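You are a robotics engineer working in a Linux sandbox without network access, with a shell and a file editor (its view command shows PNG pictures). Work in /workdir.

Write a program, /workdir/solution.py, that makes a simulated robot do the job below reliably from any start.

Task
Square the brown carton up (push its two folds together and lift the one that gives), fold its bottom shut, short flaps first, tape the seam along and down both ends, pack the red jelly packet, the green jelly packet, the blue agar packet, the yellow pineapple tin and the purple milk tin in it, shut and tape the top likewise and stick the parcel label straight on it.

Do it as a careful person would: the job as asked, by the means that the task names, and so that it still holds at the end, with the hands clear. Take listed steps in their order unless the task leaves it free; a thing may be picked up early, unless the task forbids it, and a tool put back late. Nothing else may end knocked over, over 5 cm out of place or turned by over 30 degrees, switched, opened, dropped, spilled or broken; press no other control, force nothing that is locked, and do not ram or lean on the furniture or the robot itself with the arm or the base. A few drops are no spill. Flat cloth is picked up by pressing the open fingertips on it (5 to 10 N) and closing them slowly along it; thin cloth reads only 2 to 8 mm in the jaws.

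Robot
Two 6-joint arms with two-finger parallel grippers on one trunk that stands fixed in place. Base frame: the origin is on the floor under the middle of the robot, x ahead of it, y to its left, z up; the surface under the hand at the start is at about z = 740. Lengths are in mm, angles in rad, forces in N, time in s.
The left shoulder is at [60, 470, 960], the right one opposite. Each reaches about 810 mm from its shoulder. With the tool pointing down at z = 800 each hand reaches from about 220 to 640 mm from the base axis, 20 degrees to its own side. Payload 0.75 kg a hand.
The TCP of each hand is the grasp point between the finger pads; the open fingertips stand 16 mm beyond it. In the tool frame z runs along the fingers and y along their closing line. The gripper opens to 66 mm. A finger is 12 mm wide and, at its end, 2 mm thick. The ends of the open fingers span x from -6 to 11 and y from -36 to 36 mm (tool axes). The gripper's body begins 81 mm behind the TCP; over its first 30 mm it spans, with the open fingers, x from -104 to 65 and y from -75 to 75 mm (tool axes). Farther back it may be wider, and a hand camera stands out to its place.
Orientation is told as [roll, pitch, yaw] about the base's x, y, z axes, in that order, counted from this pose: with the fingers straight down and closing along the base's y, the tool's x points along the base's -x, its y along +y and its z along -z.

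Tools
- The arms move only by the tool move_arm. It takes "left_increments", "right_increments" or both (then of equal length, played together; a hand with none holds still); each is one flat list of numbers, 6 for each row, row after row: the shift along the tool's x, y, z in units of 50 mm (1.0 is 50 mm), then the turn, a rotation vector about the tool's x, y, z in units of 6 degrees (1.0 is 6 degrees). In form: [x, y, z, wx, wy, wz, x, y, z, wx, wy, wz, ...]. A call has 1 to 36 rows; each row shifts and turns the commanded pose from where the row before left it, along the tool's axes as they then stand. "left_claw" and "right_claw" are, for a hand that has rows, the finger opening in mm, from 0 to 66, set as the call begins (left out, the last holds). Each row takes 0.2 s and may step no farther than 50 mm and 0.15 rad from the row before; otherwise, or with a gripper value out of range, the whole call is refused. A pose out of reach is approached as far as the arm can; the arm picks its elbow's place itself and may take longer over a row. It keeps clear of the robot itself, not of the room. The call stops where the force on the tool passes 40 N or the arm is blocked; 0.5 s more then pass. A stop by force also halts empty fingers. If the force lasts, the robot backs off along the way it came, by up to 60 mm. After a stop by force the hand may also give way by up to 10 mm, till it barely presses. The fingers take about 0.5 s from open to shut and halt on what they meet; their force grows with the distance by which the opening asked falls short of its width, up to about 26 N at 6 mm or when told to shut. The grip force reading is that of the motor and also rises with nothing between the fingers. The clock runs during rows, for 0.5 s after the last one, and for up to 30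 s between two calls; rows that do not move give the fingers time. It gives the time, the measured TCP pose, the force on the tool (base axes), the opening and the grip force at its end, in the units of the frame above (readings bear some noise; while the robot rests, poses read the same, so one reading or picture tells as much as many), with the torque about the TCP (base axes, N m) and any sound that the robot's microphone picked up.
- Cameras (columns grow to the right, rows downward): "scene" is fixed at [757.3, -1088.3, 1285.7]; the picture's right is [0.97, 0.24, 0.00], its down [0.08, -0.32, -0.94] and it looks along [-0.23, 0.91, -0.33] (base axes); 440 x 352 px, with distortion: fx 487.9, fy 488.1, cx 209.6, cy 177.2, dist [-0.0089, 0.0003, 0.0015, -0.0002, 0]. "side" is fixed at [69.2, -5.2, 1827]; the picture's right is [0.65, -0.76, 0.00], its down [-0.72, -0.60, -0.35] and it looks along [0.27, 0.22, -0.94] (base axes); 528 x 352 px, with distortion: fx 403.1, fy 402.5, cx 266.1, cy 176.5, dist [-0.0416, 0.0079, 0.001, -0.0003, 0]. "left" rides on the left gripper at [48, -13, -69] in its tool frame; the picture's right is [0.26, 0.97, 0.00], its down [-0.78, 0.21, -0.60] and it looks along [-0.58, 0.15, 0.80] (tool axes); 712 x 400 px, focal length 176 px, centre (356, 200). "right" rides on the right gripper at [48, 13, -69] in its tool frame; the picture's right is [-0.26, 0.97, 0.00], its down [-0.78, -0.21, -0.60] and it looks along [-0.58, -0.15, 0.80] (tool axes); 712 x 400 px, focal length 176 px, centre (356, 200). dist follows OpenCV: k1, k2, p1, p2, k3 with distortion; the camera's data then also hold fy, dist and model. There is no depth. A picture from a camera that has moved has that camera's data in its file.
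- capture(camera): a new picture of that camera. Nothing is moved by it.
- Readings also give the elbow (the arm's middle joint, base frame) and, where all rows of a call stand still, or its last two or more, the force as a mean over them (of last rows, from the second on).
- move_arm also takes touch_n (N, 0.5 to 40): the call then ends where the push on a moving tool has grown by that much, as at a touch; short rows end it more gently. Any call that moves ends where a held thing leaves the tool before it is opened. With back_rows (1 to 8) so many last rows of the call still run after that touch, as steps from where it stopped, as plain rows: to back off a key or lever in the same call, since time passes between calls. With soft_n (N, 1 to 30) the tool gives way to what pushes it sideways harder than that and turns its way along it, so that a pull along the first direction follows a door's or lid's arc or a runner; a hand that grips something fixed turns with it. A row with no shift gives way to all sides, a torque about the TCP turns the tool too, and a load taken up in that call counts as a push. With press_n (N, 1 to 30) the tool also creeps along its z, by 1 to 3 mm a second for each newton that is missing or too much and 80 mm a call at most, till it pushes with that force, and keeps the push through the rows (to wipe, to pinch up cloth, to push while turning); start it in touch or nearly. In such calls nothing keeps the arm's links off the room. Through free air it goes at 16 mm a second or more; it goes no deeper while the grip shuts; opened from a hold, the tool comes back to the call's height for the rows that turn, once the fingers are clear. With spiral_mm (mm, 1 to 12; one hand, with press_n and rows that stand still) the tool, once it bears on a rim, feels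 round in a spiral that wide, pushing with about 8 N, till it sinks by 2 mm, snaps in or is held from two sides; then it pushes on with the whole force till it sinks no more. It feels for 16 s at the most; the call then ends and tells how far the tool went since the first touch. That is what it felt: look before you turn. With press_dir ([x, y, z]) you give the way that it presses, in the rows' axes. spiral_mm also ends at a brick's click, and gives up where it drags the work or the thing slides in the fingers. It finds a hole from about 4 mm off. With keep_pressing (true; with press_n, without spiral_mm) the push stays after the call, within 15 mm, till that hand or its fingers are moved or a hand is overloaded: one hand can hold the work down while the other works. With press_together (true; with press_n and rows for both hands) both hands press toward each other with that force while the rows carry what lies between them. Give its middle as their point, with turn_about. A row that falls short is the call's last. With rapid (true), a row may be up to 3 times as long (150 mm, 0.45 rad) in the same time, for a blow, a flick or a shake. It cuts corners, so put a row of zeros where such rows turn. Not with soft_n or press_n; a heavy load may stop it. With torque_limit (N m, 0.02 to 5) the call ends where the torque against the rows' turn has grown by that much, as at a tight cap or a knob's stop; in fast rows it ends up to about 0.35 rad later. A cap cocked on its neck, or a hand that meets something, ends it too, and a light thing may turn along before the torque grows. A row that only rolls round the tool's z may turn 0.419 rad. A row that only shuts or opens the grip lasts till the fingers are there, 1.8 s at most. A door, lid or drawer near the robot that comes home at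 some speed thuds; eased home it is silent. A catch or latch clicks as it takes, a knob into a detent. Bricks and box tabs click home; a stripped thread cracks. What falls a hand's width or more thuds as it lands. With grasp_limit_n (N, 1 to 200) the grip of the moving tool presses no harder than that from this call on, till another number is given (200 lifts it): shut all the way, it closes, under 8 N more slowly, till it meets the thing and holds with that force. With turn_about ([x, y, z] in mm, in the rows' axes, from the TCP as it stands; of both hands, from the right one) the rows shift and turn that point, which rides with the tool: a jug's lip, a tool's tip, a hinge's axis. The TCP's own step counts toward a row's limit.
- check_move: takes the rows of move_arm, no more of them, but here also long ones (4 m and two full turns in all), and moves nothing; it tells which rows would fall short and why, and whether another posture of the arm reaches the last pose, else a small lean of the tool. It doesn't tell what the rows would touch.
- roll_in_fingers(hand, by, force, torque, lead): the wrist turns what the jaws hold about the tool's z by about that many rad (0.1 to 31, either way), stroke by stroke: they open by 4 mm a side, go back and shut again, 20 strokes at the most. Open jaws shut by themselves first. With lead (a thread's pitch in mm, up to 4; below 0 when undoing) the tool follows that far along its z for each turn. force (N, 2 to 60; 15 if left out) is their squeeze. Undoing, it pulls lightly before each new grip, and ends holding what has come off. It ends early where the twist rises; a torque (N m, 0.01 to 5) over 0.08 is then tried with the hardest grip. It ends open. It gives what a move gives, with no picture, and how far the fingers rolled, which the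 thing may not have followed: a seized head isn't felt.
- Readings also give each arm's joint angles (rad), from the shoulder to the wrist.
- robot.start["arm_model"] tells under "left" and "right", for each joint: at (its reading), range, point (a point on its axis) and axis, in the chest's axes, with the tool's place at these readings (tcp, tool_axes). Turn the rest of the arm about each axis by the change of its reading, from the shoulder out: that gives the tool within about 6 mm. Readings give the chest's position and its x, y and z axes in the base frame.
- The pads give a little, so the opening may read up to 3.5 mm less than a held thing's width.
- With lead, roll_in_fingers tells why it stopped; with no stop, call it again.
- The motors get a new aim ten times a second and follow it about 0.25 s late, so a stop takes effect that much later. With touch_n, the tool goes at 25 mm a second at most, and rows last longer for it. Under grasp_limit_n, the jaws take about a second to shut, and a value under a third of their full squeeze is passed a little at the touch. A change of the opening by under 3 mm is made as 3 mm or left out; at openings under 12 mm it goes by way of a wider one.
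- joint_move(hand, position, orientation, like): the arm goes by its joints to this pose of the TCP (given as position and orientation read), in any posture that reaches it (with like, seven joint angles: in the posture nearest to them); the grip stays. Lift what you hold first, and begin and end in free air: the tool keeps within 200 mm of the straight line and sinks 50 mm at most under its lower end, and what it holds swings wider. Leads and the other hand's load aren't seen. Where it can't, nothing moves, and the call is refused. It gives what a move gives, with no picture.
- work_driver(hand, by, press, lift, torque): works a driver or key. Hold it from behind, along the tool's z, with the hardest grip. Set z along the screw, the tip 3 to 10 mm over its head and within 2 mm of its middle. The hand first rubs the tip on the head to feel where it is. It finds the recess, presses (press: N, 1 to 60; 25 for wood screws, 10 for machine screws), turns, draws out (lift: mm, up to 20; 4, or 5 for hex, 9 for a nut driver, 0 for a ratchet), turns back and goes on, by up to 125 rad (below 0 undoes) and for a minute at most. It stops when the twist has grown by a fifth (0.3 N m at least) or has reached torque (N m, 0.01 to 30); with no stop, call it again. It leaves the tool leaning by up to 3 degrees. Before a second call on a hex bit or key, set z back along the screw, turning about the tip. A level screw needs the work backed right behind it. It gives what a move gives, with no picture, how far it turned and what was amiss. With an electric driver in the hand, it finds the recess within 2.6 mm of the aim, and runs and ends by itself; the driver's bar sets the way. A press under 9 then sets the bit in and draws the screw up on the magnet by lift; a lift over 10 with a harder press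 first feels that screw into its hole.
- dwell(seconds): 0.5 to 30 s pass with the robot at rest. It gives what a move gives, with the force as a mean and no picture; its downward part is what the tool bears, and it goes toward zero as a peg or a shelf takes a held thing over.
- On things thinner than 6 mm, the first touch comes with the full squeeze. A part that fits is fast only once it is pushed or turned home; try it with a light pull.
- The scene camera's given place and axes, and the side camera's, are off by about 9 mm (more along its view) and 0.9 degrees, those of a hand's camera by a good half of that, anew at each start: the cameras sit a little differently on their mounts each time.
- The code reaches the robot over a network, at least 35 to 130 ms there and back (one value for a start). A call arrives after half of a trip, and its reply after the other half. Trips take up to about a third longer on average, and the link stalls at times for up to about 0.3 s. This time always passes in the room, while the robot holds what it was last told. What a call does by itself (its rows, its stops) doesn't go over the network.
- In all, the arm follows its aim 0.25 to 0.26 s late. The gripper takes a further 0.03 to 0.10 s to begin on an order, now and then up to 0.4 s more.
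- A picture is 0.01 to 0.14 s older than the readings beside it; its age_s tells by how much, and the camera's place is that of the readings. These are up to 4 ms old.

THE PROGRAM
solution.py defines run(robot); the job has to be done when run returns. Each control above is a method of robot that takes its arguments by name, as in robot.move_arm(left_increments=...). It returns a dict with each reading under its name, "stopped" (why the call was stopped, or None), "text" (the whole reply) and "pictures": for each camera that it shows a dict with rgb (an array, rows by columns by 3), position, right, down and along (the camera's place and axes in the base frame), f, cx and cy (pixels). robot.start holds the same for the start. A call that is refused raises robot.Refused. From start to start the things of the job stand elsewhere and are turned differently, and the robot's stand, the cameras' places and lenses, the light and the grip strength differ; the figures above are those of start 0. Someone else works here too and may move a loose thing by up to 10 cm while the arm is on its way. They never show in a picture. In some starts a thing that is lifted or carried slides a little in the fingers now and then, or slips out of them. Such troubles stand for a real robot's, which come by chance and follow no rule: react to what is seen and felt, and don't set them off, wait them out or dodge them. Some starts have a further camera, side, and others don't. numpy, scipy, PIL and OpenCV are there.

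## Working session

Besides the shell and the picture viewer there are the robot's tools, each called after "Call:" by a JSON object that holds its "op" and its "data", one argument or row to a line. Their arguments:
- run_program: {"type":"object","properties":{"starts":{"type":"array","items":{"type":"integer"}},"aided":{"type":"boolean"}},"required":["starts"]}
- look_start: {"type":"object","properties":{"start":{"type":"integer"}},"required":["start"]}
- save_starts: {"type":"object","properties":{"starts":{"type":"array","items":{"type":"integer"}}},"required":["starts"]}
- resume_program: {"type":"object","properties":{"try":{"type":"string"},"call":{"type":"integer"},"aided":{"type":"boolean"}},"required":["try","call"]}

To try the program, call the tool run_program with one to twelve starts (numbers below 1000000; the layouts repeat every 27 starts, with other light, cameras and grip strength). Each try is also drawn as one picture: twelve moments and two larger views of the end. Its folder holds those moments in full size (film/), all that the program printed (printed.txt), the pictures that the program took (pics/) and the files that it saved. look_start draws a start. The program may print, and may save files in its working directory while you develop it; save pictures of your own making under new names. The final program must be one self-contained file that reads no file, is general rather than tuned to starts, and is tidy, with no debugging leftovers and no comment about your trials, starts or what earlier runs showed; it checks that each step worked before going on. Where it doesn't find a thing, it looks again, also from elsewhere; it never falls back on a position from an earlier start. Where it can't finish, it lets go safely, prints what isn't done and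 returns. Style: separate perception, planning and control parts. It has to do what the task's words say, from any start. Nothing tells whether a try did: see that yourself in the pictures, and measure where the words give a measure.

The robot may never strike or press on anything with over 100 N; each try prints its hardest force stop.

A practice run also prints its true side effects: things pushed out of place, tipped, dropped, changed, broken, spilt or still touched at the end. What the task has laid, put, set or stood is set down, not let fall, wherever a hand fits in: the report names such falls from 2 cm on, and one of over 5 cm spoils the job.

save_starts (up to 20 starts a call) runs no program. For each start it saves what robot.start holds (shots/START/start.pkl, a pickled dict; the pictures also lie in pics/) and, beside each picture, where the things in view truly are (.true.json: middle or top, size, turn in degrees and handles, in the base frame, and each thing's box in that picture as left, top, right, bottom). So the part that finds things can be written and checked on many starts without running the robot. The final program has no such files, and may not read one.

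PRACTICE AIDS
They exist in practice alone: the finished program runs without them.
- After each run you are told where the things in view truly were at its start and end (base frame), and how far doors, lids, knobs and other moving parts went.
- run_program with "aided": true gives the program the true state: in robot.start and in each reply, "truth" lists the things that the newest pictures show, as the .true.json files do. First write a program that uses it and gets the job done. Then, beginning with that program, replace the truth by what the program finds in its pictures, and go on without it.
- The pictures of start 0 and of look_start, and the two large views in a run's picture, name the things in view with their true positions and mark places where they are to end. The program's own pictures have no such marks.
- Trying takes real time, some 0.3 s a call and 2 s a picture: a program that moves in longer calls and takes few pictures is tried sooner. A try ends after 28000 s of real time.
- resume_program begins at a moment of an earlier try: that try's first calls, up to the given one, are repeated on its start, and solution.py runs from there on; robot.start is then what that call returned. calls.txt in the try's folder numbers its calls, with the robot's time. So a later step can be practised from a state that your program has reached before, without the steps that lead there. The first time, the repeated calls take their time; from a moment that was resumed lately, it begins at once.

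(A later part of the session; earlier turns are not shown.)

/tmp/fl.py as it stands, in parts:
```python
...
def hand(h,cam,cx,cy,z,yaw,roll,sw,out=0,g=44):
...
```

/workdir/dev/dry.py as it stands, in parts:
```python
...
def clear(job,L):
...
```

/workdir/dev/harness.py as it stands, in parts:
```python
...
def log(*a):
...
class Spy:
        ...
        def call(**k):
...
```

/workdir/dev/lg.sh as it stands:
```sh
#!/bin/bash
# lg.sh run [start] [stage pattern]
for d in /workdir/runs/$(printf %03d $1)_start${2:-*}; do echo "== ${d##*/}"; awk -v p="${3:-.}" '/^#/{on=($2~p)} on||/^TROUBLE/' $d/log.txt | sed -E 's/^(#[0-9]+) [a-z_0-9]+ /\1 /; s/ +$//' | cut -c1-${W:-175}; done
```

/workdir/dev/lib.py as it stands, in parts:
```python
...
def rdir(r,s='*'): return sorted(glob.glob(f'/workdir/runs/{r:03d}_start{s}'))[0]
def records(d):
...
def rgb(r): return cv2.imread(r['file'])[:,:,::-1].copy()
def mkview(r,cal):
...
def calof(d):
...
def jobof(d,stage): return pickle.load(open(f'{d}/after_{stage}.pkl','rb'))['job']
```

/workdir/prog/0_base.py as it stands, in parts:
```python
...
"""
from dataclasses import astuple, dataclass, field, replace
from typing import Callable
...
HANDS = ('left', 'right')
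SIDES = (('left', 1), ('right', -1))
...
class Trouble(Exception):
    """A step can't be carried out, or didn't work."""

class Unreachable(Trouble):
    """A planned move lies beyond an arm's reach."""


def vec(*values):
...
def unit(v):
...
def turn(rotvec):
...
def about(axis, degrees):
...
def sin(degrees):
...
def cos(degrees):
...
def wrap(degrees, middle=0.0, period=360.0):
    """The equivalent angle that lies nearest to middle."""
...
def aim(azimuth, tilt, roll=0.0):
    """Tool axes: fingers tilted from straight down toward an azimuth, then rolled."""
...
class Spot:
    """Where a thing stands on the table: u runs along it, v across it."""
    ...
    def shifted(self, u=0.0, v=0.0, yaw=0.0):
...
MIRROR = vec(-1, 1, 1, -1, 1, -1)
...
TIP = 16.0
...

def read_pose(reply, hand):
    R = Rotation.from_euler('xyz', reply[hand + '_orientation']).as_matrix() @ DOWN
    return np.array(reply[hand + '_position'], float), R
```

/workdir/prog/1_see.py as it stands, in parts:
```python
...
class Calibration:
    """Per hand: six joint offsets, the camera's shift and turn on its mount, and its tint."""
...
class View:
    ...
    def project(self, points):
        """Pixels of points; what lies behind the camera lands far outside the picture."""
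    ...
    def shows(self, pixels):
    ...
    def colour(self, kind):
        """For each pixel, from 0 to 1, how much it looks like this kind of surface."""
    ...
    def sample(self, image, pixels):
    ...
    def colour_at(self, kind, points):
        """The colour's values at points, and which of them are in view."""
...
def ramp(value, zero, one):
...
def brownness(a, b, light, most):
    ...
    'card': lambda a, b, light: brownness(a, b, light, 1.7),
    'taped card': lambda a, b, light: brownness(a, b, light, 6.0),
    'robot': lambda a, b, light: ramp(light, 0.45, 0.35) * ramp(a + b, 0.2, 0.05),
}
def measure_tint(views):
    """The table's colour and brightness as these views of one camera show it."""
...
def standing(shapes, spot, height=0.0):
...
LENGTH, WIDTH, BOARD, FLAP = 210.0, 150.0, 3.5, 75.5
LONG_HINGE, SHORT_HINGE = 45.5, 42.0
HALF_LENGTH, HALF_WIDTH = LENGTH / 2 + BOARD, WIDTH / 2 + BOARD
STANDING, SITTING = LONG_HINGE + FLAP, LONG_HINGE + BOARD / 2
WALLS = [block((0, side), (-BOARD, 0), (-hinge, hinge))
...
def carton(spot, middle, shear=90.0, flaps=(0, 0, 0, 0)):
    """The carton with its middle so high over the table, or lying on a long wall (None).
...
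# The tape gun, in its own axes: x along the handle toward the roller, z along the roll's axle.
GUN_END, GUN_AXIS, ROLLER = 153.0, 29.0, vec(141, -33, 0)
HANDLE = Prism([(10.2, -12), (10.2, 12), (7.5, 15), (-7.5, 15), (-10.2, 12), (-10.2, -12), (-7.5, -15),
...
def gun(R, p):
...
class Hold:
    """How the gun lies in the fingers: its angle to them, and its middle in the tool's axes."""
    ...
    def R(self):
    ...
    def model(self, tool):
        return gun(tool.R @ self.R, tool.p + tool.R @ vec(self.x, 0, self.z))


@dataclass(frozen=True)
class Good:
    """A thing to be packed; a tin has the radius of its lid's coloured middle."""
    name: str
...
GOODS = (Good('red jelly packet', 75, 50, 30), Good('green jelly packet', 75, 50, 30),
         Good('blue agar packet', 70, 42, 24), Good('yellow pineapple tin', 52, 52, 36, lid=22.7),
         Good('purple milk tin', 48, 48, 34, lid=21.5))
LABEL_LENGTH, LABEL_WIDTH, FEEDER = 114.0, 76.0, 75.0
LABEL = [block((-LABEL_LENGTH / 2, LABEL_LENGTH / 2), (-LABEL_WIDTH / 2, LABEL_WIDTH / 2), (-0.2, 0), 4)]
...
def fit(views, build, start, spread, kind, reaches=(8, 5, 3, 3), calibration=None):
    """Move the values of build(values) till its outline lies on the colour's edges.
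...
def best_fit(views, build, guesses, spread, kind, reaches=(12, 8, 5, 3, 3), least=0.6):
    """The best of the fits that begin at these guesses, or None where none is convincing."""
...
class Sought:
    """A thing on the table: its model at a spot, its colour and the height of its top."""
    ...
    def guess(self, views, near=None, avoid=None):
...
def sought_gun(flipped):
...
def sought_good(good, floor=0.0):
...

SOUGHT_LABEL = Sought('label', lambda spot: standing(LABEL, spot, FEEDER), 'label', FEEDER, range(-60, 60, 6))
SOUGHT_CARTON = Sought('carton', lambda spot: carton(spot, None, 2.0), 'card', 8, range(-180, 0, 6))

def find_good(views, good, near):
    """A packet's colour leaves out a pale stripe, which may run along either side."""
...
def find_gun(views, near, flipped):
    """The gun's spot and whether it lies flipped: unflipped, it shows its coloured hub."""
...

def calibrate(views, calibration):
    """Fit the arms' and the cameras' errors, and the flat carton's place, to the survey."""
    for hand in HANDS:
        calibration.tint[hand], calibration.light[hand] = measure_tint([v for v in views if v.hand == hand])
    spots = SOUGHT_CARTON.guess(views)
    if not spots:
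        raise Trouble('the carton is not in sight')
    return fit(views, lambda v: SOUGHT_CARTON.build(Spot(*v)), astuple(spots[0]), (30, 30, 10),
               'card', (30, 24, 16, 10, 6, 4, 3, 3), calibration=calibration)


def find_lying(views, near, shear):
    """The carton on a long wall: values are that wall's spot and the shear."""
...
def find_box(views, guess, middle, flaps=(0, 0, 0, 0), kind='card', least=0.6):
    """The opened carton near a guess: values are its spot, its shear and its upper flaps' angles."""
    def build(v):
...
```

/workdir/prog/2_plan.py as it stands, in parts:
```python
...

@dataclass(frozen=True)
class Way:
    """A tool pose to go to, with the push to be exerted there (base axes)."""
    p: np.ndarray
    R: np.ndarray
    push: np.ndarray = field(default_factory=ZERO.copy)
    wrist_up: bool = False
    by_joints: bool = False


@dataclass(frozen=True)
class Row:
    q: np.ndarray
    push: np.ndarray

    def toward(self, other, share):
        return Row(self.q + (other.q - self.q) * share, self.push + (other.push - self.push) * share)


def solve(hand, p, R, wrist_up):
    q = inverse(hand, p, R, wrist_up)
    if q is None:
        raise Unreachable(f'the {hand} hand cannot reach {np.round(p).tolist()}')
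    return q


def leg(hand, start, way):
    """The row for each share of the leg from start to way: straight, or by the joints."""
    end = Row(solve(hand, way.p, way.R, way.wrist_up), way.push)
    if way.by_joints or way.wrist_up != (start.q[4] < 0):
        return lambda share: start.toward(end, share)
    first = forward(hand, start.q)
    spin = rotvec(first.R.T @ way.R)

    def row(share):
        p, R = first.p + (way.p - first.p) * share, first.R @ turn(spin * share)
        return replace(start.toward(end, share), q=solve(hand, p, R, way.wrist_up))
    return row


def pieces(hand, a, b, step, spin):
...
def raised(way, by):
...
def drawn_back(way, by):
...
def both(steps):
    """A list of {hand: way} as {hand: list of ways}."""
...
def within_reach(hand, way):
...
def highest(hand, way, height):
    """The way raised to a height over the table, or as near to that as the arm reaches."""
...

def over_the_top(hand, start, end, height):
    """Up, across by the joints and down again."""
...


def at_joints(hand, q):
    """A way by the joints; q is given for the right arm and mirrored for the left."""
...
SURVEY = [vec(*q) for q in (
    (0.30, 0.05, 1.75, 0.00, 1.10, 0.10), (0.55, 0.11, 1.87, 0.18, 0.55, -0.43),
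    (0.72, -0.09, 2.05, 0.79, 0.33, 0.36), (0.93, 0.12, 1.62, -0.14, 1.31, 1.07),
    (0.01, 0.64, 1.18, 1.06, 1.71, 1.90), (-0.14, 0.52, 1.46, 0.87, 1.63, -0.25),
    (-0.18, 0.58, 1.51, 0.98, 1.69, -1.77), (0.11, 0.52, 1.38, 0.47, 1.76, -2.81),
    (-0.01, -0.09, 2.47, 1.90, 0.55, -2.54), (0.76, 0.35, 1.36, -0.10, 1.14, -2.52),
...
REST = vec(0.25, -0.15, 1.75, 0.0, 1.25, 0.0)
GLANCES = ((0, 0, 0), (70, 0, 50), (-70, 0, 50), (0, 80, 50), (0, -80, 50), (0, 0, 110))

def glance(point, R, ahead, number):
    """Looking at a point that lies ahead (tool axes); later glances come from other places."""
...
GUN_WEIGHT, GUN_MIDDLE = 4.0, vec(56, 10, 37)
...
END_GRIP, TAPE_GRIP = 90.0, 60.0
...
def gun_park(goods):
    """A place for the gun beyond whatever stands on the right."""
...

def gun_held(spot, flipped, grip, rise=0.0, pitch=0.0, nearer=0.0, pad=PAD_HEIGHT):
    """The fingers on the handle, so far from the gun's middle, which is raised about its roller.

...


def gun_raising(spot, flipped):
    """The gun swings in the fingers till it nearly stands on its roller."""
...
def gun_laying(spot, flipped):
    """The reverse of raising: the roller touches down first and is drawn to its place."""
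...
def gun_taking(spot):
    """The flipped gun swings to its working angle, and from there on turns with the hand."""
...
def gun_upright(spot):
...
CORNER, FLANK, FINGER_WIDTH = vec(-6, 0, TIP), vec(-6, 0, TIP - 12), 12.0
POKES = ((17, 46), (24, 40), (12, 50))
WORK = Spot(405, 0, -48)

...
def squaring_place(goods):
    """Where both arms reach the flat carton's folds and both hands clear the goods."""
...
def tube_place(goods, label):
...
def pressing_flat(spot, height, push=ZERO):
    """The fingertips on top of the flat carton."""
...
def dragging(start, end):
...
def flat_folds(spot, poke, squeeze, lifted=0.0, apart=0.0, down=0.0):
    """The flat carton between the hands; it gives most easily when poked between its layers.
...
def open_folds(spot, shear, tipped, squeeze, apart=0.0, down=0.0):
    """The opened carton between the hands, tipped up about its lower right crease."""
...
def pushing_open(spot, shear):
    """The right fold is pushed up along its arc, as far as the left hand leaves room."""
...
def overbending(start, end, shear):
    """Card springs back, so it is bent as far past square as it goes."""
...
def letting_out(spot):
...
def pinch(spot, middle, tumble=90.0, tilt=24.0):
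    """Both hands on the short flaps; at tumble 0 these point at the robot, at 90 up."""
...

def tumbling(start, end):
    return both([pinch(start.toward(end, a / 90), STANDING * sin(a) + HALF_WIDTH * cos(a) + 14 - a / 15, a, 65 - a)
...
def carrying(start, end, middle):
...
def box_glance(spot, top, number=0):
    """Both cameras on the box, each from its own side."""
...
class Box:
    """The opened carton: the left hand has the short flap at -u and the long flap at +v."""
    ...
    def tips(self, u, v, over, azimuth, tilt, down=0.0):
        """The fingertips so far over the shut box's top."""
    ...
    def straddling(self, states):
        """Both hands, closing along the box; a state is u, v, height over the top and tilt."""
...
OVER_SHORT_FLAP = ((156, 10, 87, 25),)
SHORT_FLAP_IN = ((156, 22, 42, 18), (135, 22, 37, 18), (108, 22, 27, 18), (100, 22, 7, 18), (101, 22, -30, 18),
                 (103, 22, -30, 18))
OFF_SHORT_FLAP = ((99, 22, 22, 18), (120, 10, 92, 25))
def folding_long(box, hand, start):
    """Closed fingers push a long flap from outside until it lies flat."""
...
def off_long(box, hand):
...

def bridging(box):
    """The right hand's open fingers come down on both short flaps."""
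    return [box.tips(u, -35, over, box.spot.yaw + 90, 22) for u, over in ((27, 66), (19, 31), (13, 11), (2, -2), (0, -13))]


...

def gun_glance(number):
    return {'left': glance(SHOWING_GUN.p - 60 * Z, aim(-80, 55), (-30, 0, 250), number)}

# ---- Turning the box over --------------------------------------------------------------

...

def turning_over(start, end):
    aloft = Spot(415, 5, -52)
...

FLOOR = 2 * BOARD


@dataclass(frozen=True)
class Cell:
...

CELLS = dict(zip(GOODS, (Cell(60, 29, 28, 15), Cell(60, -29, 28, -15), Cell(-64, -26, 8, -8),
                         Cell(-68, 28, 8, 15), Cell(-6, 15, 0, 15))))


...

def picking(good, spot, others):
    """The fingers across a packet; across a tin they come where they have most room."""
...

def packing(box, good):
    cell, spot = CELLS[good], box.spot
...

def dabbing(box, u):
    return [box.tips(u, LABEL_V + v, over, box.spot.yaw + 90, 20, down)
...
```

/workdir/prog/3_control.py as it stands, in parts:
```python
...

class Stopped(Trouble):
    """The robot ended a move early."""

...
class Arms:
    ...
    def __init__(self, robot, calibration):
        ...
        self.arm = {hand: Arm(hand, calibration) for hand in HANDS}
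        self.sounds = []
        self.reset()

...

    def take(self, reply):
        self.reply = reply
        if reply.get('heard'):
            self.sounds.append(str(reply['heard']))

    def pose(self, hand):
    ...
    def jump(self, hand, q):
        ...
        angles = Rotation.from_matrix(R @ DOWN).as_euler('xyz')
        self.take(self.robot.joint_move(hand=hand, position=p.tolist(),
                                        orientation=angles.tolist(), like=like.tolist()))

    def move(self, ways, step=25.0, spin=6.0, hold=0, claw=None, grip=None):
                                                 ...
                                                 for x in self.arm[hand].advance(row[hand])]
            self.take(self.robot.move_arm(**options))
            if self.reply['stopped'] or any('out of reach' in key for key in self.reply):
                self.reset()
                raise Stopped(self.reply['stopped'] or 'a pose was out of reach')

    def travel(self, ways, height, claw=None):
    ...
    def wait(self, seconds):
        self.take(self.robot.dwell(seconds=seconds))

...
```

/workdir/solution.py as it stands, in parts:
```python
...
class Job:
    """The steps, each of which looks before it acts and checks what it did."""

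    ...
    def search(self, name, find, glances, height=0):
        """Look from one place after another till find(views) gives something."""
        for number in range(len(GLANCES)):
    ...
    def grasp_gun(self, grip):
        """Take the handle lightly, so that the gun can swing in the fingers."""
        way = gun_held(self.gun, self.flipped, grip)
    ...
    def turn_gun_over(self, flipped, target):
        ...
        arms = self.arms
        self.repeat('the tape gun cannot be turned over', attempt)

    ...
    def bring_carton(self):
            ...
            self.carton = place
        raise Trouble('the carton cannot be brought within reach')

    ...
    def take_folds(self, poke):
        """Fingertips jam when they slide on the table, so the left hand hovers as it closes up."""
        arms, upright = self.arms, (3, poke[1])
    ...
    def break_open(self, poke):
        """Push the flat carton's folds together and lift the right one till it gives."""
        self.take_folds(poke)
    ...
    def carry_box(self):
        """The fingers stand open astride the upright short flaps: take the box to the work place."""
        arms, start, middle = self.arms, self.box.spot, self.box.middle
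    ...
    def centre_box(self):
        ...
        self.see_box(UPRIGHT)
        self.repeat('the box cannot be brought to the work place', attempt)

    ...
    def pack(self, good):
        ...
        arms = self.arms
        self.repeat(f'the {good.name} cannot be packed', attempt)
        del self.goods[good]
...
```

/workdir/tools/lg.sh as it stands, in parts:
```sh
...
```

```bash
cd /workdir && cat > /tmp/c.py <<'E'
exec(open('/workdir/dev/lib.py').read())
ims=[]
for s in (100,106,112,117,122,128):
    d=rdir(96,s); R=records(d); cal=calof(d)
    for tag in ('tape1','tape2'):
        rs=[r for r in R if r['tag']==tag][-2:]
        if not rs: continue
        b=jobof(d,tag)['box'][1]; box=Box(Spot(*b[0][1]),b[1]); S=box.spot
        for r in rs:
            v=mkview(r,cal); a,bb=np.moveaxis(v.chroma-cal.tint[v.hand],2,0); al=(0.135*a+0.2*bb)/0.0582
            def at(P):
                px=v.project(np.array(P)); sh=v.shows(px); return np.median(v.sample(al,px)[sh]) if sh.any() else np.nan
            e=-1 if v.hand=='left' else 1
            print(s,tag,v.hand[0],'top',np.round([at([S.at(u,w,box.top) for u in range(-90,91,10)]) for w in (-45,-30,-20,-10,10,20,30,45)],1),
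              'end',np.round([at([S.at(e*109,w,box.top-h) for w in (-12,0,12)]) for h in (10,20,30,40,50,60,70)],1),'side',round(at([S.at(e*109,w,box.top-30) for w in (-45,45)]),1))
            if s in (100,112): ims.append(cv2.imread(r['file'])[:250,200:520])
mont(ims,4,1.2)
E
python3 /tmp/c.py
```

```text
100 tape1 l top [1.2 1.3 3.1 3.2 3.2 3.1 1.3 1.4] end [1.7 1.6 1.4 1.3 1.3 1.3 1.2] side 1.3
100 tape1 r top [1.  1.  2.6 3.5 3.5 3.2 1.3 1.1] end [0.2 0.3 0.4 0.4 0.5 0.7 0.7] side 1.3
106 tape1 l top [1.  1.  3.5 3.5 3.4 3.  1.  1. ] end [1.6 1.4 1.3 1.2 1.1 1.5 1.4] side 1.3
106 tape1 r top [0.9 0.9 3.  3.6 3.5 3.2 1.1 1. ] end [0.  0.1 0.1 0.2 0.2 0.3 0.4] side 0.6
112 tape1 l top [1.  1.1 3.4 3.5 3.5 2.9 1.1 1.1] end [2.4 2.1 1.8 1.6 1.4 1.6 1.6] side 1.5
112 tape1 r top [1.  1.  3.3 3.8 3.8 3.4 1.2 1.1] end [0.1 0.2 0.1 0.1 0.2 0.3 0.2] side 0.8
112 tape2 l top [1.  1.  3.3 3.4 3.4 3.1 1.  1.1] end [1.5 1.5 1.5 1.5 1.4 2.  1.9] side 1.7
112 tape2 r top [1.  1.  3.2 3.8 3.8 3.5 1.1 1.1] end [1.1 1.3 0.2 0.2 0.2 0.3 0.3] side 0.3
117 tape1 l top [0.9 1.  3.2 3.2 3.1 2.9 1.  1. ] end [2.  1.8 1.6 1.4 1.3 1.4 1.3] side 1.5
117 tape1 r top [0.9 0.9 2.9 3.5 3.5 3.1 1.1 1. ] end [0.2 0.2 0.1 0.1 0.1 0.1 0.1] side 1.2
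122 tape1 l top [1.  1.  3.2 3.4 3.4 3.3 1.1 1.1] end [4.5 5.2 4.3 4.8 4.2 1.3 1.3] side 1.0
122 tape1 r top [1.  1.  2.  3.5 3.5 3.5 1.3 1.1] end [0.2 0.3 0.2 0.2 0.3 0.4 0.5] side 1.5
122 tape2 l top [1.1 1.1 3.3 3.5 3.5 3.3 1.1 1.1] end [3.7 3.8 3.5 2.9 2.6 1.9 1.6] side 1.5
122 tape2 r top [1.  1.  2.4 3.7 3.6 3.5 1.2 1.1] end [1.9 2.2 0.7 0.8 0.8 0.9 0.9] side 0.6
128 tape1 l top [1.  1.  3.2 3.3 3.3 3.1 1.1 1.1] end [1.8 1.6 1.4 1.4 1.2 1.2 1.1] side 1.1
128 tape1 r top [1.  1.  3.  3.4 3.4 3.4 1.2 1.1] end [0.  0.  0.  0.1 0.1 0.  0.1] side 1.1
```

View /workdir/view/m.png

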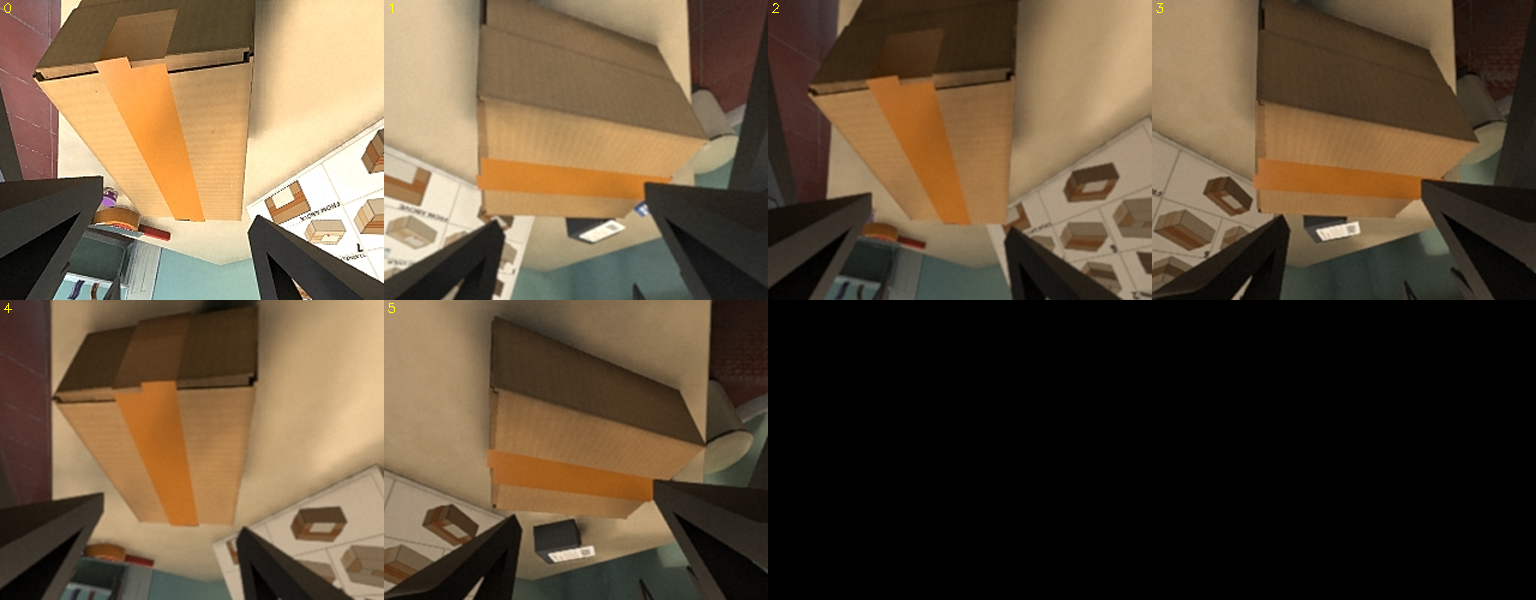

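```bash
cd /workdir && cat > /tmp/c.py <<'E'
exec(open('/workdir/dev/lib.py').read())
ims=[]
for s in (100,106,112,117,122,128):
    d=rdir(96,s); R=records(d); cal=calof(d)
    for tag in ('tape1','tape2'):
        rs=[r for r in R if r['tag']==tag][-2:-1]
        if not rs: continue
        b=jobof(d,tag)['box'][1]; box=Box(Spot(*b[0][1]),b[1]); S=box.spot
        for r in rs:
            v=mkview(r,cal)
            def at(P):
                px=v.project(np.array(P)); return np.array([np.median(v.sample(np.log(v.rgb[...,c]+3),px)) for c in range(3)])
            print(s,tag,[ (np.round(at([S.at(-109,w,box.top-h) for w in range(-14,15,4)])-at([S.at(-109,k*w,box.top-h) for w in range(34,60,4) for k in(-1,1)]),2)).tolist() for h in (15,30,45,65)])
            P=np.array([[S.at(-109,w,box.top-h) for w in np.arange(-80,80,.7)] for h in np.arange(-5,90,.7)]); px=v.project(P).astype(np.float32)
            ims.append(np.clip(cv2.remap(v.rgb,px[...,0],px[...,1],cv2.INTER_LINEAR)[...,::-1]*2,0,255).astype(np.uint8))
mont(ims,4,1.2)
E
python3 /tmp/c.py
```

```text
100 tape1 [[0.23999999463558197, 0.14000000059604645, 0.05999999865889549], [0.30000001192092896, 0.2199999988079071, 0.2199999988079071], [0.3400000035762787, 0.28999999165534973, 0.3100000023841858], [-0.019999999552965164, -0.009999999776482582, -0.029999999329447746]]
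106 tape1 [[0.2800000011920929, 0.20000000298023224, 0.23000000417232513], [0.36000001430511475, 0.33000001311302185, 0.38999998569488525], [0.4099999964237213, 0.4000000059604645, 0.5099999904632568], [-0.019999999552965164, -0.009999999776482582, -0.029999999329447746]]
112 tape1 [[0.20000000298023224, 0.05999999865889549, -0.019999999552965164], [0.25, 0.18000000715255737, 0.18000000715255737], [0.33000001311302185, 0.27000001072883606, 0.3400000035762787], [0.019999999552965164, 0.019999999552965164, -0.009999999776482582]]
112 tape2 [[0.2800000011920929, 0.23000000417232513, 0.27000001072883606], [0.3100000023841858, 0.25999999046325684, 0.33000001311302185], [0.3199999928474426, 0.2800000011920929, 0.3499999940395355], [0.2199999988079071, 0.12999999523162842, 0.10000000149011612]]
117 tape1 [[0.1599999964237213, 0.05000000074505806, -0.05000000074505806], [0.25999999046325684, 0.1899999976158142, 0.1899999976158142], [0.30000001192092896, 0.25, 0.3199999928474426], [-0.029999999329447746, -0.009999999776482582, -0.03999999910593033]]
122 tape1 [[0.07999999821186066, -0.17000000178813934, -0.9100000262260437], [0.12999999523162842, -0.15000000596046448, -0.8799999952316284], [0.05999999865889549, -0.23999999463558197, -0.9900000095367432], [0.019999999552965164, 0.019999999552965164, 0.0]]
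122 tape2 [[0.11999999731779099, -0.09000000357627869, -0.7300000190734863], [0.17000000178813934, -0.03999999910593033, -0.46000000834465027], [0.23999999463558197, 0.05000000074505806, -0.23999999463558197], [0.2800000011920929, 0.1899999976158142, 0.12999999523162842]]
128 tape1 [[0.23000000417232513, 0.10000000149011612, 0.019999999552965164], [0.28999999165534973, 0.20000000298023224, 0.1899999976158142], [0.3400000035762787, 0.2800000011920929, 0.2800000011920929], [-0.009999999776482582, -0.0, -0.0]]
```

View /workdir/view/m.png

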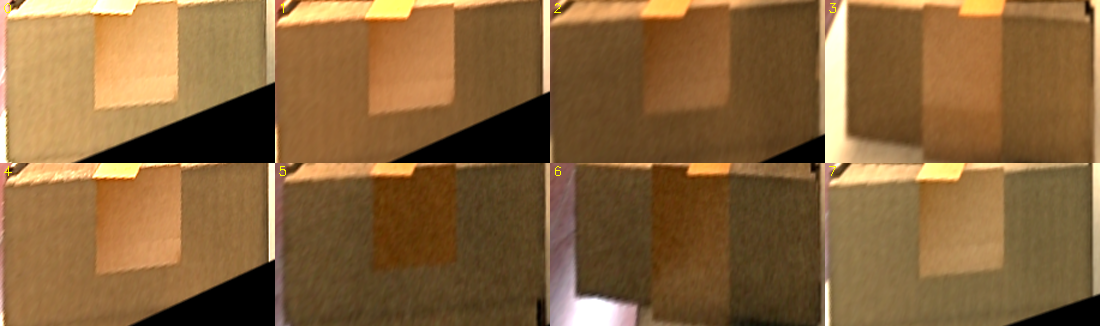

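```bash
cd /workdir && cp -r prog /tmp/prog_096 && python3 - <<'E'
import re
def sub(f,a,b):
    s=open(f).read(); assert s.count(a)==1,(f,a,s.count(a)); open(f,'w').write(s.replace(a,b))
B,S,P,C='prog/0_base.py','prog/1_see.py','prog/2_plan.py','prog/3_control.py'
sub(B,'from dataclasses import','from contextlib import suppress\nfrom dataclasses import')
sub(B,'''class Unreachable(Trouble):
''','''class Mishap(Trouble):
    """An attempt went wrong in a way that another one may put right."""


class Unreachable(Mishap):
''')
s=open(B).read(); open(B,'w').write(s[:s.index('\n\ndef read_pose')])
# perception
sub(S,'GUN_END, GUN_AXIS, ROLLER = 153.0, 29.0, vec(141, -33, 0)','GUN_END, GUN_AXIS, ROLLER = 153.0, 29.0, vec(144, -33, -5)')
sub(S,'STANDING, SITTING = LONG_HINGE + FLAP, LONG_HINGE + BOARD / 2','STANDING, SITTING, FLOOR = LONG_HINGE + FLAP, LONG_HINGE + BOARD / 2, 2 * BOARD')
sub(P,'FLOOR = 2 * BOARD\n\n\n','')
sub(S,'''        return gun(tool.R @ self.R, tool.p + tool.R @ vec(self.x, 0, self.z))

''','''        return gun(tool.R @ self.R, tool.p + tool.R @ vec(self.x, 0, self.z))


USUAL_HOLD = Hold(53.0, 47.0, 40.0)

''')
sub(S,'''SOUGHT_LABEL = Sought('label', lambda spot: standing(LABEL, spot, FEEDER), 'label', FEEDER, range(-60, 60, 6))
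''','''def sought_label(height=FEEDER):
    return Sought('label', lambda spot: standing(LABEL, spot, height), 'label', height)


''')
sub(S,'''def calibrate(views, calibration):
    """Fit the arms' and the cameras' errors, and the flat carton's place, to the survey."""
    for hand in HANDS:
        calibration.tint[hand], calibration.light[hand] = measure_tint([v for v in views if v.hand == hand])
    spots = SOUGHT_CARTON.guess(views)
    if not spots:
        raise Trouble('the carton is not in sight')
    return fit(views, lambda v: SOUGHT_CARTON.build(Spot(*v)), astuple(spots[0]), (30, 30, 10),
               'card', (30, 24, 16, 10, 6, 4, 3, 3), calibration=calibration)
''','''def find_hold(views, tool):
    found = best_fit(views, lambda v: Hold(*v).model(tool), [astuple(USUAL_HOLD)], (8, 10, 10), 'gun',
                     (20, 12, 8, 5, 3, 3), 0.5)
    return found and Hold(*found.values)


def calibrate(views, calibration):
    """Fit the arms' and the cameras' errors to the flat carton; gives its spot, or None."""
    for hand in HANDS:
        calibration.values[hand][:] = 0
    for view in views:
        view.place()
    for hand in HANDS:
        calibration.tint[hand], calibration.light[hand] = measure_tint([v for v in views if v.hand == hand])
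    for spot in SOUGHT_CARTON.guess(views)[:1]:
        found = fit(views, lambda v: SOUGHT_CARTON.build(Spot(*v)), astuple(spot), (30, 30, 10),
                    'card', (30, 24, 16, 10, 6, 4, 3, 3), calibration=calibration)
        if found.match > 0.75:
            return found.spot
    return None
''')
open(S,'a').write('''

# ---- Telling whether a step has worked -------------------------------------------------

def shows_in_box(views, good, spot):
    """Whether a patch of the good's colour lies within the box's walls."""
    cells = np.array([spot.at(u, v, FLOOR + good.height) for u in range(-100, 101, 4) for v in range(-70, 71, 4)])
    return any((value[shown] > 0.5).sum() > 35
               for value, shown in (view.colour_at(good.kind, cells) for view in views))


def stands_out(views, here, beside, normal):
    """Whether a face has another colour at some of its points than beside them."""
    for view in views:
        pixels = [view.project(np.array(points)) for points in (here, beside)]
        pixels = [p[view.shows(p)] for p in pixels]
        if unit(view.p - here[0]) @ normal > 0.2 and min(map(len, pixels)) > 3:
            a, b = (np.log(np.median(view.rgb[tuple(np.rint(p).astype(int).T[::-1])], axis=0) + 3) for p in pixels)
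            if np.linalg.norm(a - b) > 0.12:
                return True
    return False


def seam_is_taped(views, spot, top):
    """Whether tape lies on both long flaps, all along the seam."""
    def patch(u, vs):
        return [spot.at(u + du, v, top) for du in range(-15, 16, 5) for v in vs]
    return all(stands_out(views, patch(u, (side * 6, side * 10)), patch(u, (side * 46, side * 54)), Z)
               for u in (-80, -40, 0, 40, 80) for side in (-1, 1))


def ends_are_taped(views, spot, top):
    def patch(end, vs):
        return [spot.at(end * HALF_LENGTH, v, top - under) for under in range(14, 29, 2) for v in vs]
    return all(stands_out(views, patch(end, (-10, 0, 10)), patch(end, (-54, -44, 44, 54)), end * spot.U)
               for end in (-1, 1))
''')
# planning
sub(P,'''GLANCES = ''','''LOOKOUTS = [REST + vec(swing, 0, 0, 0, 0.2, 0) for swing in (0.5, 0.1, -0.3)]
GLANCES = ''')
sub(P,'''def over_the_top(''','''def getting_clear(hand, way, height):
    """Back along the fingers, as far as the arm reaches, and then up."""
    back = next((w for w in (drawn_back(way, by) for by in (50, 25)) if within_reach(hand, w)), raised(way, 0))
    return [back, highest(hand, back, height)]


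def over_the_top(''')
sub(P,'''def gun_held(''','''def gun_return(home):
    """The gun's own place, or a finger's width off it where the box has come to stand close by."""
    return replace(home, y=home.y - np.clip(home.y + 215, 0, 15))


def gun_held(''')
sub(P,'''def bridging(box):
    """The right hand's open fingers come down on both short flaps."""
    return [box.tips(u, -35, over, box.spot.yaw + 90, 22) for u, over in ((27, 66), (19, 31), (13, 11), (2, -2), (0, -13))]
''','''def off_short(box):
    """The left hand eases its short flap; the right one leaves its own."""
    return {'left': on_short(box, 'left', 97, 40),
            'right': [box.tips(66, 0, 6, 90, 50), box.tips(80, 0, 66, 90, 50)]}


def bridging(box):
    """The right hand's open fingers come down on both short flaps."""
    return [box.tips(u, -35, over, box.spot.yaw + 90, 25)
            for u, over in ((27, 66), (19, 31), (13, 11), (2, -2), (0, -13))]


def to_far_long(box):
    return [box.tips(-75, 0, 16, -90, 50), box.tips(-110, 0, 96, -90, 50), *outside_long(box, 'left', 165, 20)]


def holding_far_long(box):
    """The left hand folds the far long flap, keeping to its own side, and holds it down."""
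    ways = folding_long(replace(box, spot=box.spot.shifted(u=-22)), 'left', -60)
    return ways + [replace(ways[-1], push=-14 * Z)]


def off_bridge(box):
    """The right hand leans away from the left one as it rises."""
    return [box.tips(0, -44, 14, box.spot.yaw + 90, 34), box.tips(8, -95, 70, box.spot.yaw + 100, 40),
            outside_long(box, 'right', 165, 20)[0]]
''')
sub(P,'''# ---- Turning the box over ----''','''def end_glances(box, number):
    """Each camera on the end of the box that lies on its side."""
    return {hand: glance(box.spot.at(-s * 95, 0, box.top - 30), aim(azimuth, 32), (-20, 0, 175), number)
            for (hand, s), azimuth in zip(SIDES, (-65, 85))}


# ---- Turning the box over ----''')
s=open(P).read()
a=s.index('def picking('); b=s.index('def packing(')
s=s[:a]+'''@dataclass(frozen=True)
class Obstacle:
    """A block on the table that the hand has to keep out of."""
    spot: Spot
    length: float
    width: float
    height: float

    def distance(self, points):
        local = (points - self.spot.at(height=self.height / 2)) @ about(Z, self.spot.yaw)
        beyond = np.abs(local) - vec(self.length, self.width, self.height) / 2
        return (np.linalg.norm(np.maximum(beyond, 0), axis=1) + np.minimum(beyond.max(1), 0)).min()


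def obstacles(goods, label, gun_spot, box):
    return [Obstacle(spot, good.length, good.width, good.height) for good, spot in goods.items()] + [
        Obstacle(label, LABEL_LENGTH + 10, LABEL_WIDTH + 10, FEEDER + 5),
        Obstacle(label.shifted(u=25), 128, 130, FEEDER + 5),
        Obstacle(gun_spot.shifted(v=17), 2 * GUN_END, 130, 2 * GUN_AXIS),
        Obstacle(box.spot, LENGTH + 30, WIDTH + 30, box.top + 50)]


def hand_points(gap):
    """Points on the outside of the fingers, the gripper's body and the camera (tool axes)."""
    fingers = [(x * np.interp(back, (-TIP, 81), (6, 22)),
                y * (gap / 2 + np.interp(back, (-TIP, 0, 20, 40, 81), (2, 8, 20, 28, 42))), -back)
               for back in np.arange(-TIP, 81, 6) for x in (-1, 1) for y in (-1, 1)]
    body = [(x, y, -81) for x in (-30, 0, 30) for y in (-75, 0, 75)]
    return np.array(fingers + body + [(x, y, z) for x, z in ((-104, -85), (65, -62)) for y in (-30, 0, 30)])


def opening_for(good):
    return good.width + 11


def picking(good, spot, around):
    """The plainest grasp that leaves the hand room among the obstacles around."""
    hand, tilt, points = nearer_hand(spot), CELLS[good].tilt, hand_points(opening_for(good))
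    if good.lid:
        usual = -80 if hand == 'left' else -20
        axes = [aim(usual + swivel, tilt) for swivel in (0, 20, -20, 40, -40, 60)]
    else:
        axes = [about(spot.U, lean) @ aim(spot.yaw + half_turn, tilt)
                for leans in ((0, 10, -10), (20, -20)) for half_turn in (0, 180) for lean in leans]

    def room(way):
        return min([5] + [obstacle.distance(points @ way.R.T + way.p) for obstacle in around])
    ways = [Way(spot.at(height=good.height - 1 + 12 * abs(R[2, 1])), R) for R in axes]
    ways = [way for way in ways if within_reach(hand, way) and within_reach(hand, drawn_back(way, 85))]
    if not ways:
        raise Unreachable(f'the {good.name} lies out of reach')
    return max(ways, key=room)


def lifting(hand, way):
    """Straight off the table, then back along the fingers and up past the flaps."""
    return [raised(way, 30), *getting_clear(hand, raised(way, 30), CARRYING)]


'''+s[b:]
s=s.replace('''CELLS = dict(zip(GOODS, (Cell(60, 29, 28, 15), Cell(60, -29, 28, -15), Cell(-64, -26, 8, -8),
                         Cell(-68, 28, 8, 15), Cell(-6, 15, 0, 15))))
''','''CELLS = dict(zip(GOODS, (Cell(62, 29, 28, 15), Cell(62, -29, 28, -15), Cell(-64, -26, 8, -8),
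                         Cell(-68, 28, 8, 15), Cell(-8, 15, 0, 15))))
CARRYING = 215.0
''')
open(P,'w').write(s)
# control
sub(C,'class Stopped(Trouble):\n    """The robot ended a move early."""','class Stopped(Mishap):\n    """The robot refused a move or ended it early."""')
sub(C,'        self.sounds = []\n','')
sub(C,'''    def take(self, reply):
        self.reply = reply
        if reply.get('heard'):
            self.sounds.append(str(reply['heard']))
''','''    def call(self, control, **arguments):
        try:
            self.reply = control(**arguments)
            reason = self.reply['stopped'] or next((key for key in self.reply if 'out of reach' in key), None)
        except self.robot.Refused as refusal:
            reason = f'refused: {refusal}'
        if reason:
            self.reset()
            raise Stopped(reason)
''')
sub(C,'''        self.take(self.robot.joint_move(hand=hand, position=p.tolist(),
                                        orientation=angles.tolist(), like=like.tolist()))''','''        self.call(self.robot.joint_move, hand=hand, position=p.tolist(), orientation=angles.tolist(),
                  like=like.tolist())''')
sub(C,'''            self.take(self.robot.move_arm(**options))
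            if self.reply['stopped'] or any('out of reach' in key for key in self.reply):
                self.reset()
                raise Stopped(self.reply['stopped'] or 'a pose was out of reach')
''','''            self.call(self.robot.move_arm, **options)
''')
sub(C,'self.take(self.robot.dwell(seconds=seconds))','self.call(self.robot.dwell, seconds=seconds)')
E
cat > prog/4_job.py <<'E'


# ======================================================================================
# The job
# ======================================================================================

OPEN = 66
GENTLE, LIGHT, FIRM = 10, 12, 200
TRIES = 3
FLAT = 8
UPRIGHT, SPLAYED, AJAR, SHUT = (0,) * 4, (-45,) * 4, (55, 85, 55, 85), (90,) * 4


class Job:
    """The steps, each of which looks before it acts and checks what it did."""

    def __init__(self, robot):
        self.calibration = Calibration()
        self.arms = Arms(robot, self.calibration)
        self.carton = self.box = self.label = self.gun = self.gun_home = self.gun_place = self.hold = None
        self.shear, self.flaps, self.flipped = 2.0, UPRIGHT, False
        self.goods, self.views, self.set_down = {}, [], None

    def steps(self):
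        return (('find the things', self.survey), ('lay the tape gun ready', self.park_gun),
                ('square the carton up', self.square), ('stand it up', self.stand_up),
                ('fold its bottom shut', self.fold_bottom), ('tape the bottom', self.tape),
                ('turn the box over', self.turn_box), ('pack the goods', self.fill),
                ('fold the top shut', self.fold_top), ('tape the top', self.tape),
                ('put the tape gun back', self.return_gun), ('stick the label on', self.stick_label))

    # ---- Trying and letting go ---------------------------------------------------------

    def repeat(self, failure, act, done, tries=TRIES):
        """Call act(number) till done() tells that it has worked."""
        for number in range(tries):
            try:
                act(number)
            except Mishap:
                self.let_go()
            if done():
                return
        raise Trouble(failure)

    def let_go(self):
        """Set down what a hand still holds, open both and lift them clear."""
        arms, set_down, self.set_down = self.arms, self.set_down, None
        if set_down:
            with suppress(Mishap):
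                set_down()
        for hand in HANDS:
            arms.carry(hand)
        with suppress(Mishap):
            arms.stay(HANDS, 4, claw=OPEN)
        for hand in sorted(HANDS, key=lambda h: -arms.pose(h).p[2]):
            with suppress(Mishap):
                arms.move({hand: getting_clear(hand, arms.goal(hand), 260)}, step=15)
                arms.jump(hand, arms.arm[hand].goal.q)

    # ---- Looking -----------------------------------------------------------------------

    def look(self, ways, height=0):
        self.arms.travel(ways, height, claw=OPEN)
        self.views = [self.arms.view(hand) for hand in ways]
        return self.views

    def sweep(self, postures, height=0):
        """Pictures from both hands in a series of postures."""
        return [view for n, q in enumerate(postures)
                for view in self.look({hand: at_joints(hand, q) for hand in HANDS}, 0 if n else height)]

    def search(self, find, glances, height, tries=len(GLANCES)):
        """Look from one place after another till find(views) gives something."""
        for number in range(tries):
            with suppress(Mishap):
                found = find(self.look(glances(number), height))
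                if found:
                    return found
        return None

    def close_in(self, sought, find, glances, spot, height):
        """Follow a thing up till it is seen where it was expected; if it is lost, sweep the table."""
        for _ in range(2 * TRIES):
            found = self.search(lambda views: find(views, spot), lambda n: glances(spot, n), height)
            if found and found.distance(spot) < 20:
                return found
            spot = found or next(iter(sought.guess(self.sweep(LOOKOUTS, 290))), None)
            if spot is None:
                break
        raise Trouble(f'the {sought.name} is not to be found')

    def survey(self):
        def act(number):
            postures = [q + vec(-0.12 * number, 0, 0, 0, 0, 0) for q in SURVEY]
            for hand in HANDS:
                self.arms.jump(hand, postures[0] * (MIRROR if hand == 'left' else 1))
            views = self.sweep(postures)
            self.carton = calibrate(views, self.calibration)
            self.gun = likeliest(views, sought_gun(False))
            self.label = likeliest(views, sought_label())
            self.goods = {good: likeliest(views, sought_good(good), self.gun if good.kind == 'red' else None)
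                          for good in GOODS}
            self.arms.rest(*HANDS)

        def likeliest(views, sought, avoid=None):
            return next(iter(sought.guess(views, avoid=avoid)), None)

        def done():
            return all((self.carton, self.gun, self.label, *self.goods.values()))
        self.repeat('not all of them are to be seen', act, done)

    # ---- The tape gun on the table -----------------------------------------------------

    def see_gun(self):
        def find(views, spot):
            found = find_gun(views, spot, self.flipped)
            if found:
                self.flipped = found[1]
            return found and found[0]

        def glances(spot, number):
            handle = spot.at(95 if self.flipped else -75, 0, GUN_AXIS)
            return {'right': glance(handle, aim(spot.yaw, 0), (0, 0, 90), number)}
        self.gun = self.close_in(sought_gun(self.flipped), find, glances, self.gun, 200)

    def holds_gun(self):
        return 15 < self.arms.gap('right') < 27

    def grasp_gun(self, grip):
        """Take the handle lightly, so that the gun can swing in the fingers."""
        way = gun_held(self.gun, self.flipped, grip)
        self.arms.move({'right': raised(way, 45)}, claw=52)
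        self.arms.move({'right': way}, step=10)
        self.arms.stay(['right'], 9, claw=0, grip=LIGHT)
        if not self.holds_gun():
            raise Mishap('the fingers missed the handle')
        self.arms.carry('right', Load(GUN_WEIGHT / 3))

    def lower_gun(self, ways, spot, flipped):
        """The roller is on the table: let the gun swing down and let go of it."""
        self.arms.carry('right', Load(GUN_WEIGHT / 3))
        self.arms.move({'right': ways}, step=15, claw=0, grip=LIGHT)
        self.gun, self.flipped, self.set_down = spot, flipped, None
        self.arms.carry('right')
        self.arms.stay(['right'], 4, claw=55)
        self.arms.shift('right', Z * 60)

    def turn_gun_over(self, flipped, target):
        """Turn the gun end over end till it lies at target, flipped or not."""
        def act(number):
            self.grasp_gun(END_GRIP)
            raising = gun_raising(self.gun, self.flipped)
            arms.move({'right': raising}, step=15)
            arms.stay(['right'], 3, claw=0, grip=FIRM)
            arms.carry('right', Load(GUN_WEIGHT))
            self.set_down = lay_down
            arms.move({'right': raised(raising[-1], 55)}, step=20)
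            lay_down()

        def lay_down():
            if self.holds_gun():
                laying = gun_laying(target, not self.flipped)
                arms.move({'right': [raised(laying[0], 55), laying[0]]}, step=20)
                self.lower_gun(laying[1:], target, not self.flipped)

        def done():
            self.see_gun()
            return (self.flipped == flipped and self.gun.distance(target) < 28
                    and abs(self.gun.yaw - target.yaw) < 18)
        arms = self.arms
        self.repeat('the tape gun cannot be turned over', act, done, 2 * TRIES)

    def park_gun(self):
        self.see_gun()
        self.gun_home, self.gun_place = self.gun, gun_park(self.goods.values())
        self.turn_gun_over(True, self.gun_place)
        self.arms.rest('right')

    def return_gun(self):
        self.arms.rest('left')
        self.see_gun()
        self.turn_gun_over(False, gun_return(self.gun_home))
        self.arms.rest('right')

    # ---- Setting the carton up ---------------------------------------------------------

    def see_lying(self):
        middle = self.carton.shifted(u=WIDTH / 2 * cos(self.shear))
        top = 40 + 0.8 * WIDTH * sin(self.shear)
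        found = self.search(lambda views: find_lying(views, self.carton, self.shear),
                            lambda n: box_glance(middle, top, n), 260)
        if not found:
            raise Trouble('the carton is not to be found')
        self.carton, self.shear = found.spot, found.values[3]

    def bring_carton(self):
        """Drag the flat carton to where both arms reach its folds."""
        def act(number):
            arms.travel(pressing_flat(self.carton, 40), 160, claw=40)
            arms.move(pressing_flat(self.carton, 10, -4 * Z), step=8, hold=1)
            arms.move(dragging(self.carton, place), step=10, spin=3)
            self.carton = place
            arms.move({hand: [replace(way, push=-2 * Z), raised(way, 40)]
                       for hand, way in pressing_flat(place, 10).items()}, step=12)

        def done():
            self.see_lying()
            return self.carton.distance(place) < 20 and abs(self.carton.yaw - place.yaw) < 8
        arms, place = self.arms, squaring_place(self.goods.values())
        if not done():
            self.repeat('the carton cannot be brought within reach', act, done, TRIES + 1)

    def corner(self, hand):
        posture = self.arms.pose(hand)
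        return posture.p + posture.R @ CORNER

    def span(self):
        return np.linalg.norm(self.corner('left') - self.corner('right'))

    def take_folds(self, poke):
        """Fingertips jam when they slide on the table, so the left hand hovers as it closes up."""
        arms, upright = self.arms, (3, poke[1])
        beside = flat_folds(self.carton, upright, 0, apart=10, down=1)
        arms.travel({hand: raised(way, 30) for hand, way in beside.items()}, 160, claw=56)
        arms.move(beside, step=8, hold=1)
        hover = arms.pose('left').p[2] - beside['left'].p[2] + 2.5
        stop = self.carton.local(self.corner('right'))[0]
        spot = self.carton.shifted(u=stop - LENGTH / 2 - WIDTH)
        pushing = flat_folds(spot, upright, 5)['left']
        arms.move({'left': [raised(beside['left'], hover + 1), replace(pushing, p=pushing.p + Z * hover)]},
                  step=5, hold=2)
        fold = spot.shifted(u=spot.local(self.corner('left'))[0] + LENGTH / 2)
        landed = flat_folds(fold, poke, 0, apart=2, down=1)['left']
        arms.move({'left': [raised(landed, hover + 2), landed]}, step=5, spin=4, hold=1)
        self.carton = spot.toward(fold, 0.5)
        arms.move(flat_folds(self.carton, poke, 8, down=1), hold=2)

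    def break_open(self, poke):
        """Push the flat carton's folds together and lift the right one till it gives."""
        self.take_folds(poke)
        arms, spot = self.arms, self.carton
        near = self.carton = replace(spot, x=385)
        arms.move(both([flat_folds(spot.toward(near, k), poke, 8, k) for k in (0.1, 0.4, 0.7, 1)]), step=10, hold=1)
        flat = self.span()
        for squeeze in range(11, 30, 2):
            arms.move(flat_folds(near, poke, squeeze, 1), hold=1)
            if self.span() < flat - 8:
                self.shear = 45
                return True
        arms.move(both([flat_folds(near, poke, 7, k) for k in (1, 0.6, 0.3, 0)]), step=10)
        arms.move(flat_folds(near, poke, 0, apart=14), step=8)
        return False

    def take_open_folds(self):
        beside = open_folds(self.carton, self.shear, 0, 0, 12)
        self.arms.travel({hand: raised(way, 30) for hand, way in beside.items()}, 200, claw=56)
        self.arms.move(beside, step=8)
        return True

    def square(self):
        def act(number):
            if self.shear < FLAT:
                self.bring_carton()
            for hand in HANDS:
                arms.carry(hand, Load(contact=CORNER))
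            if self.break_open(POKES[number % len(POKES)]) if self.shear < FLAT else self.take_open_folds():
                arms.move(pushing_open(self.carton, self.shear), step=7)
                arms.move(overbending(self.carton, place, self.shear), step=8, hold=3)
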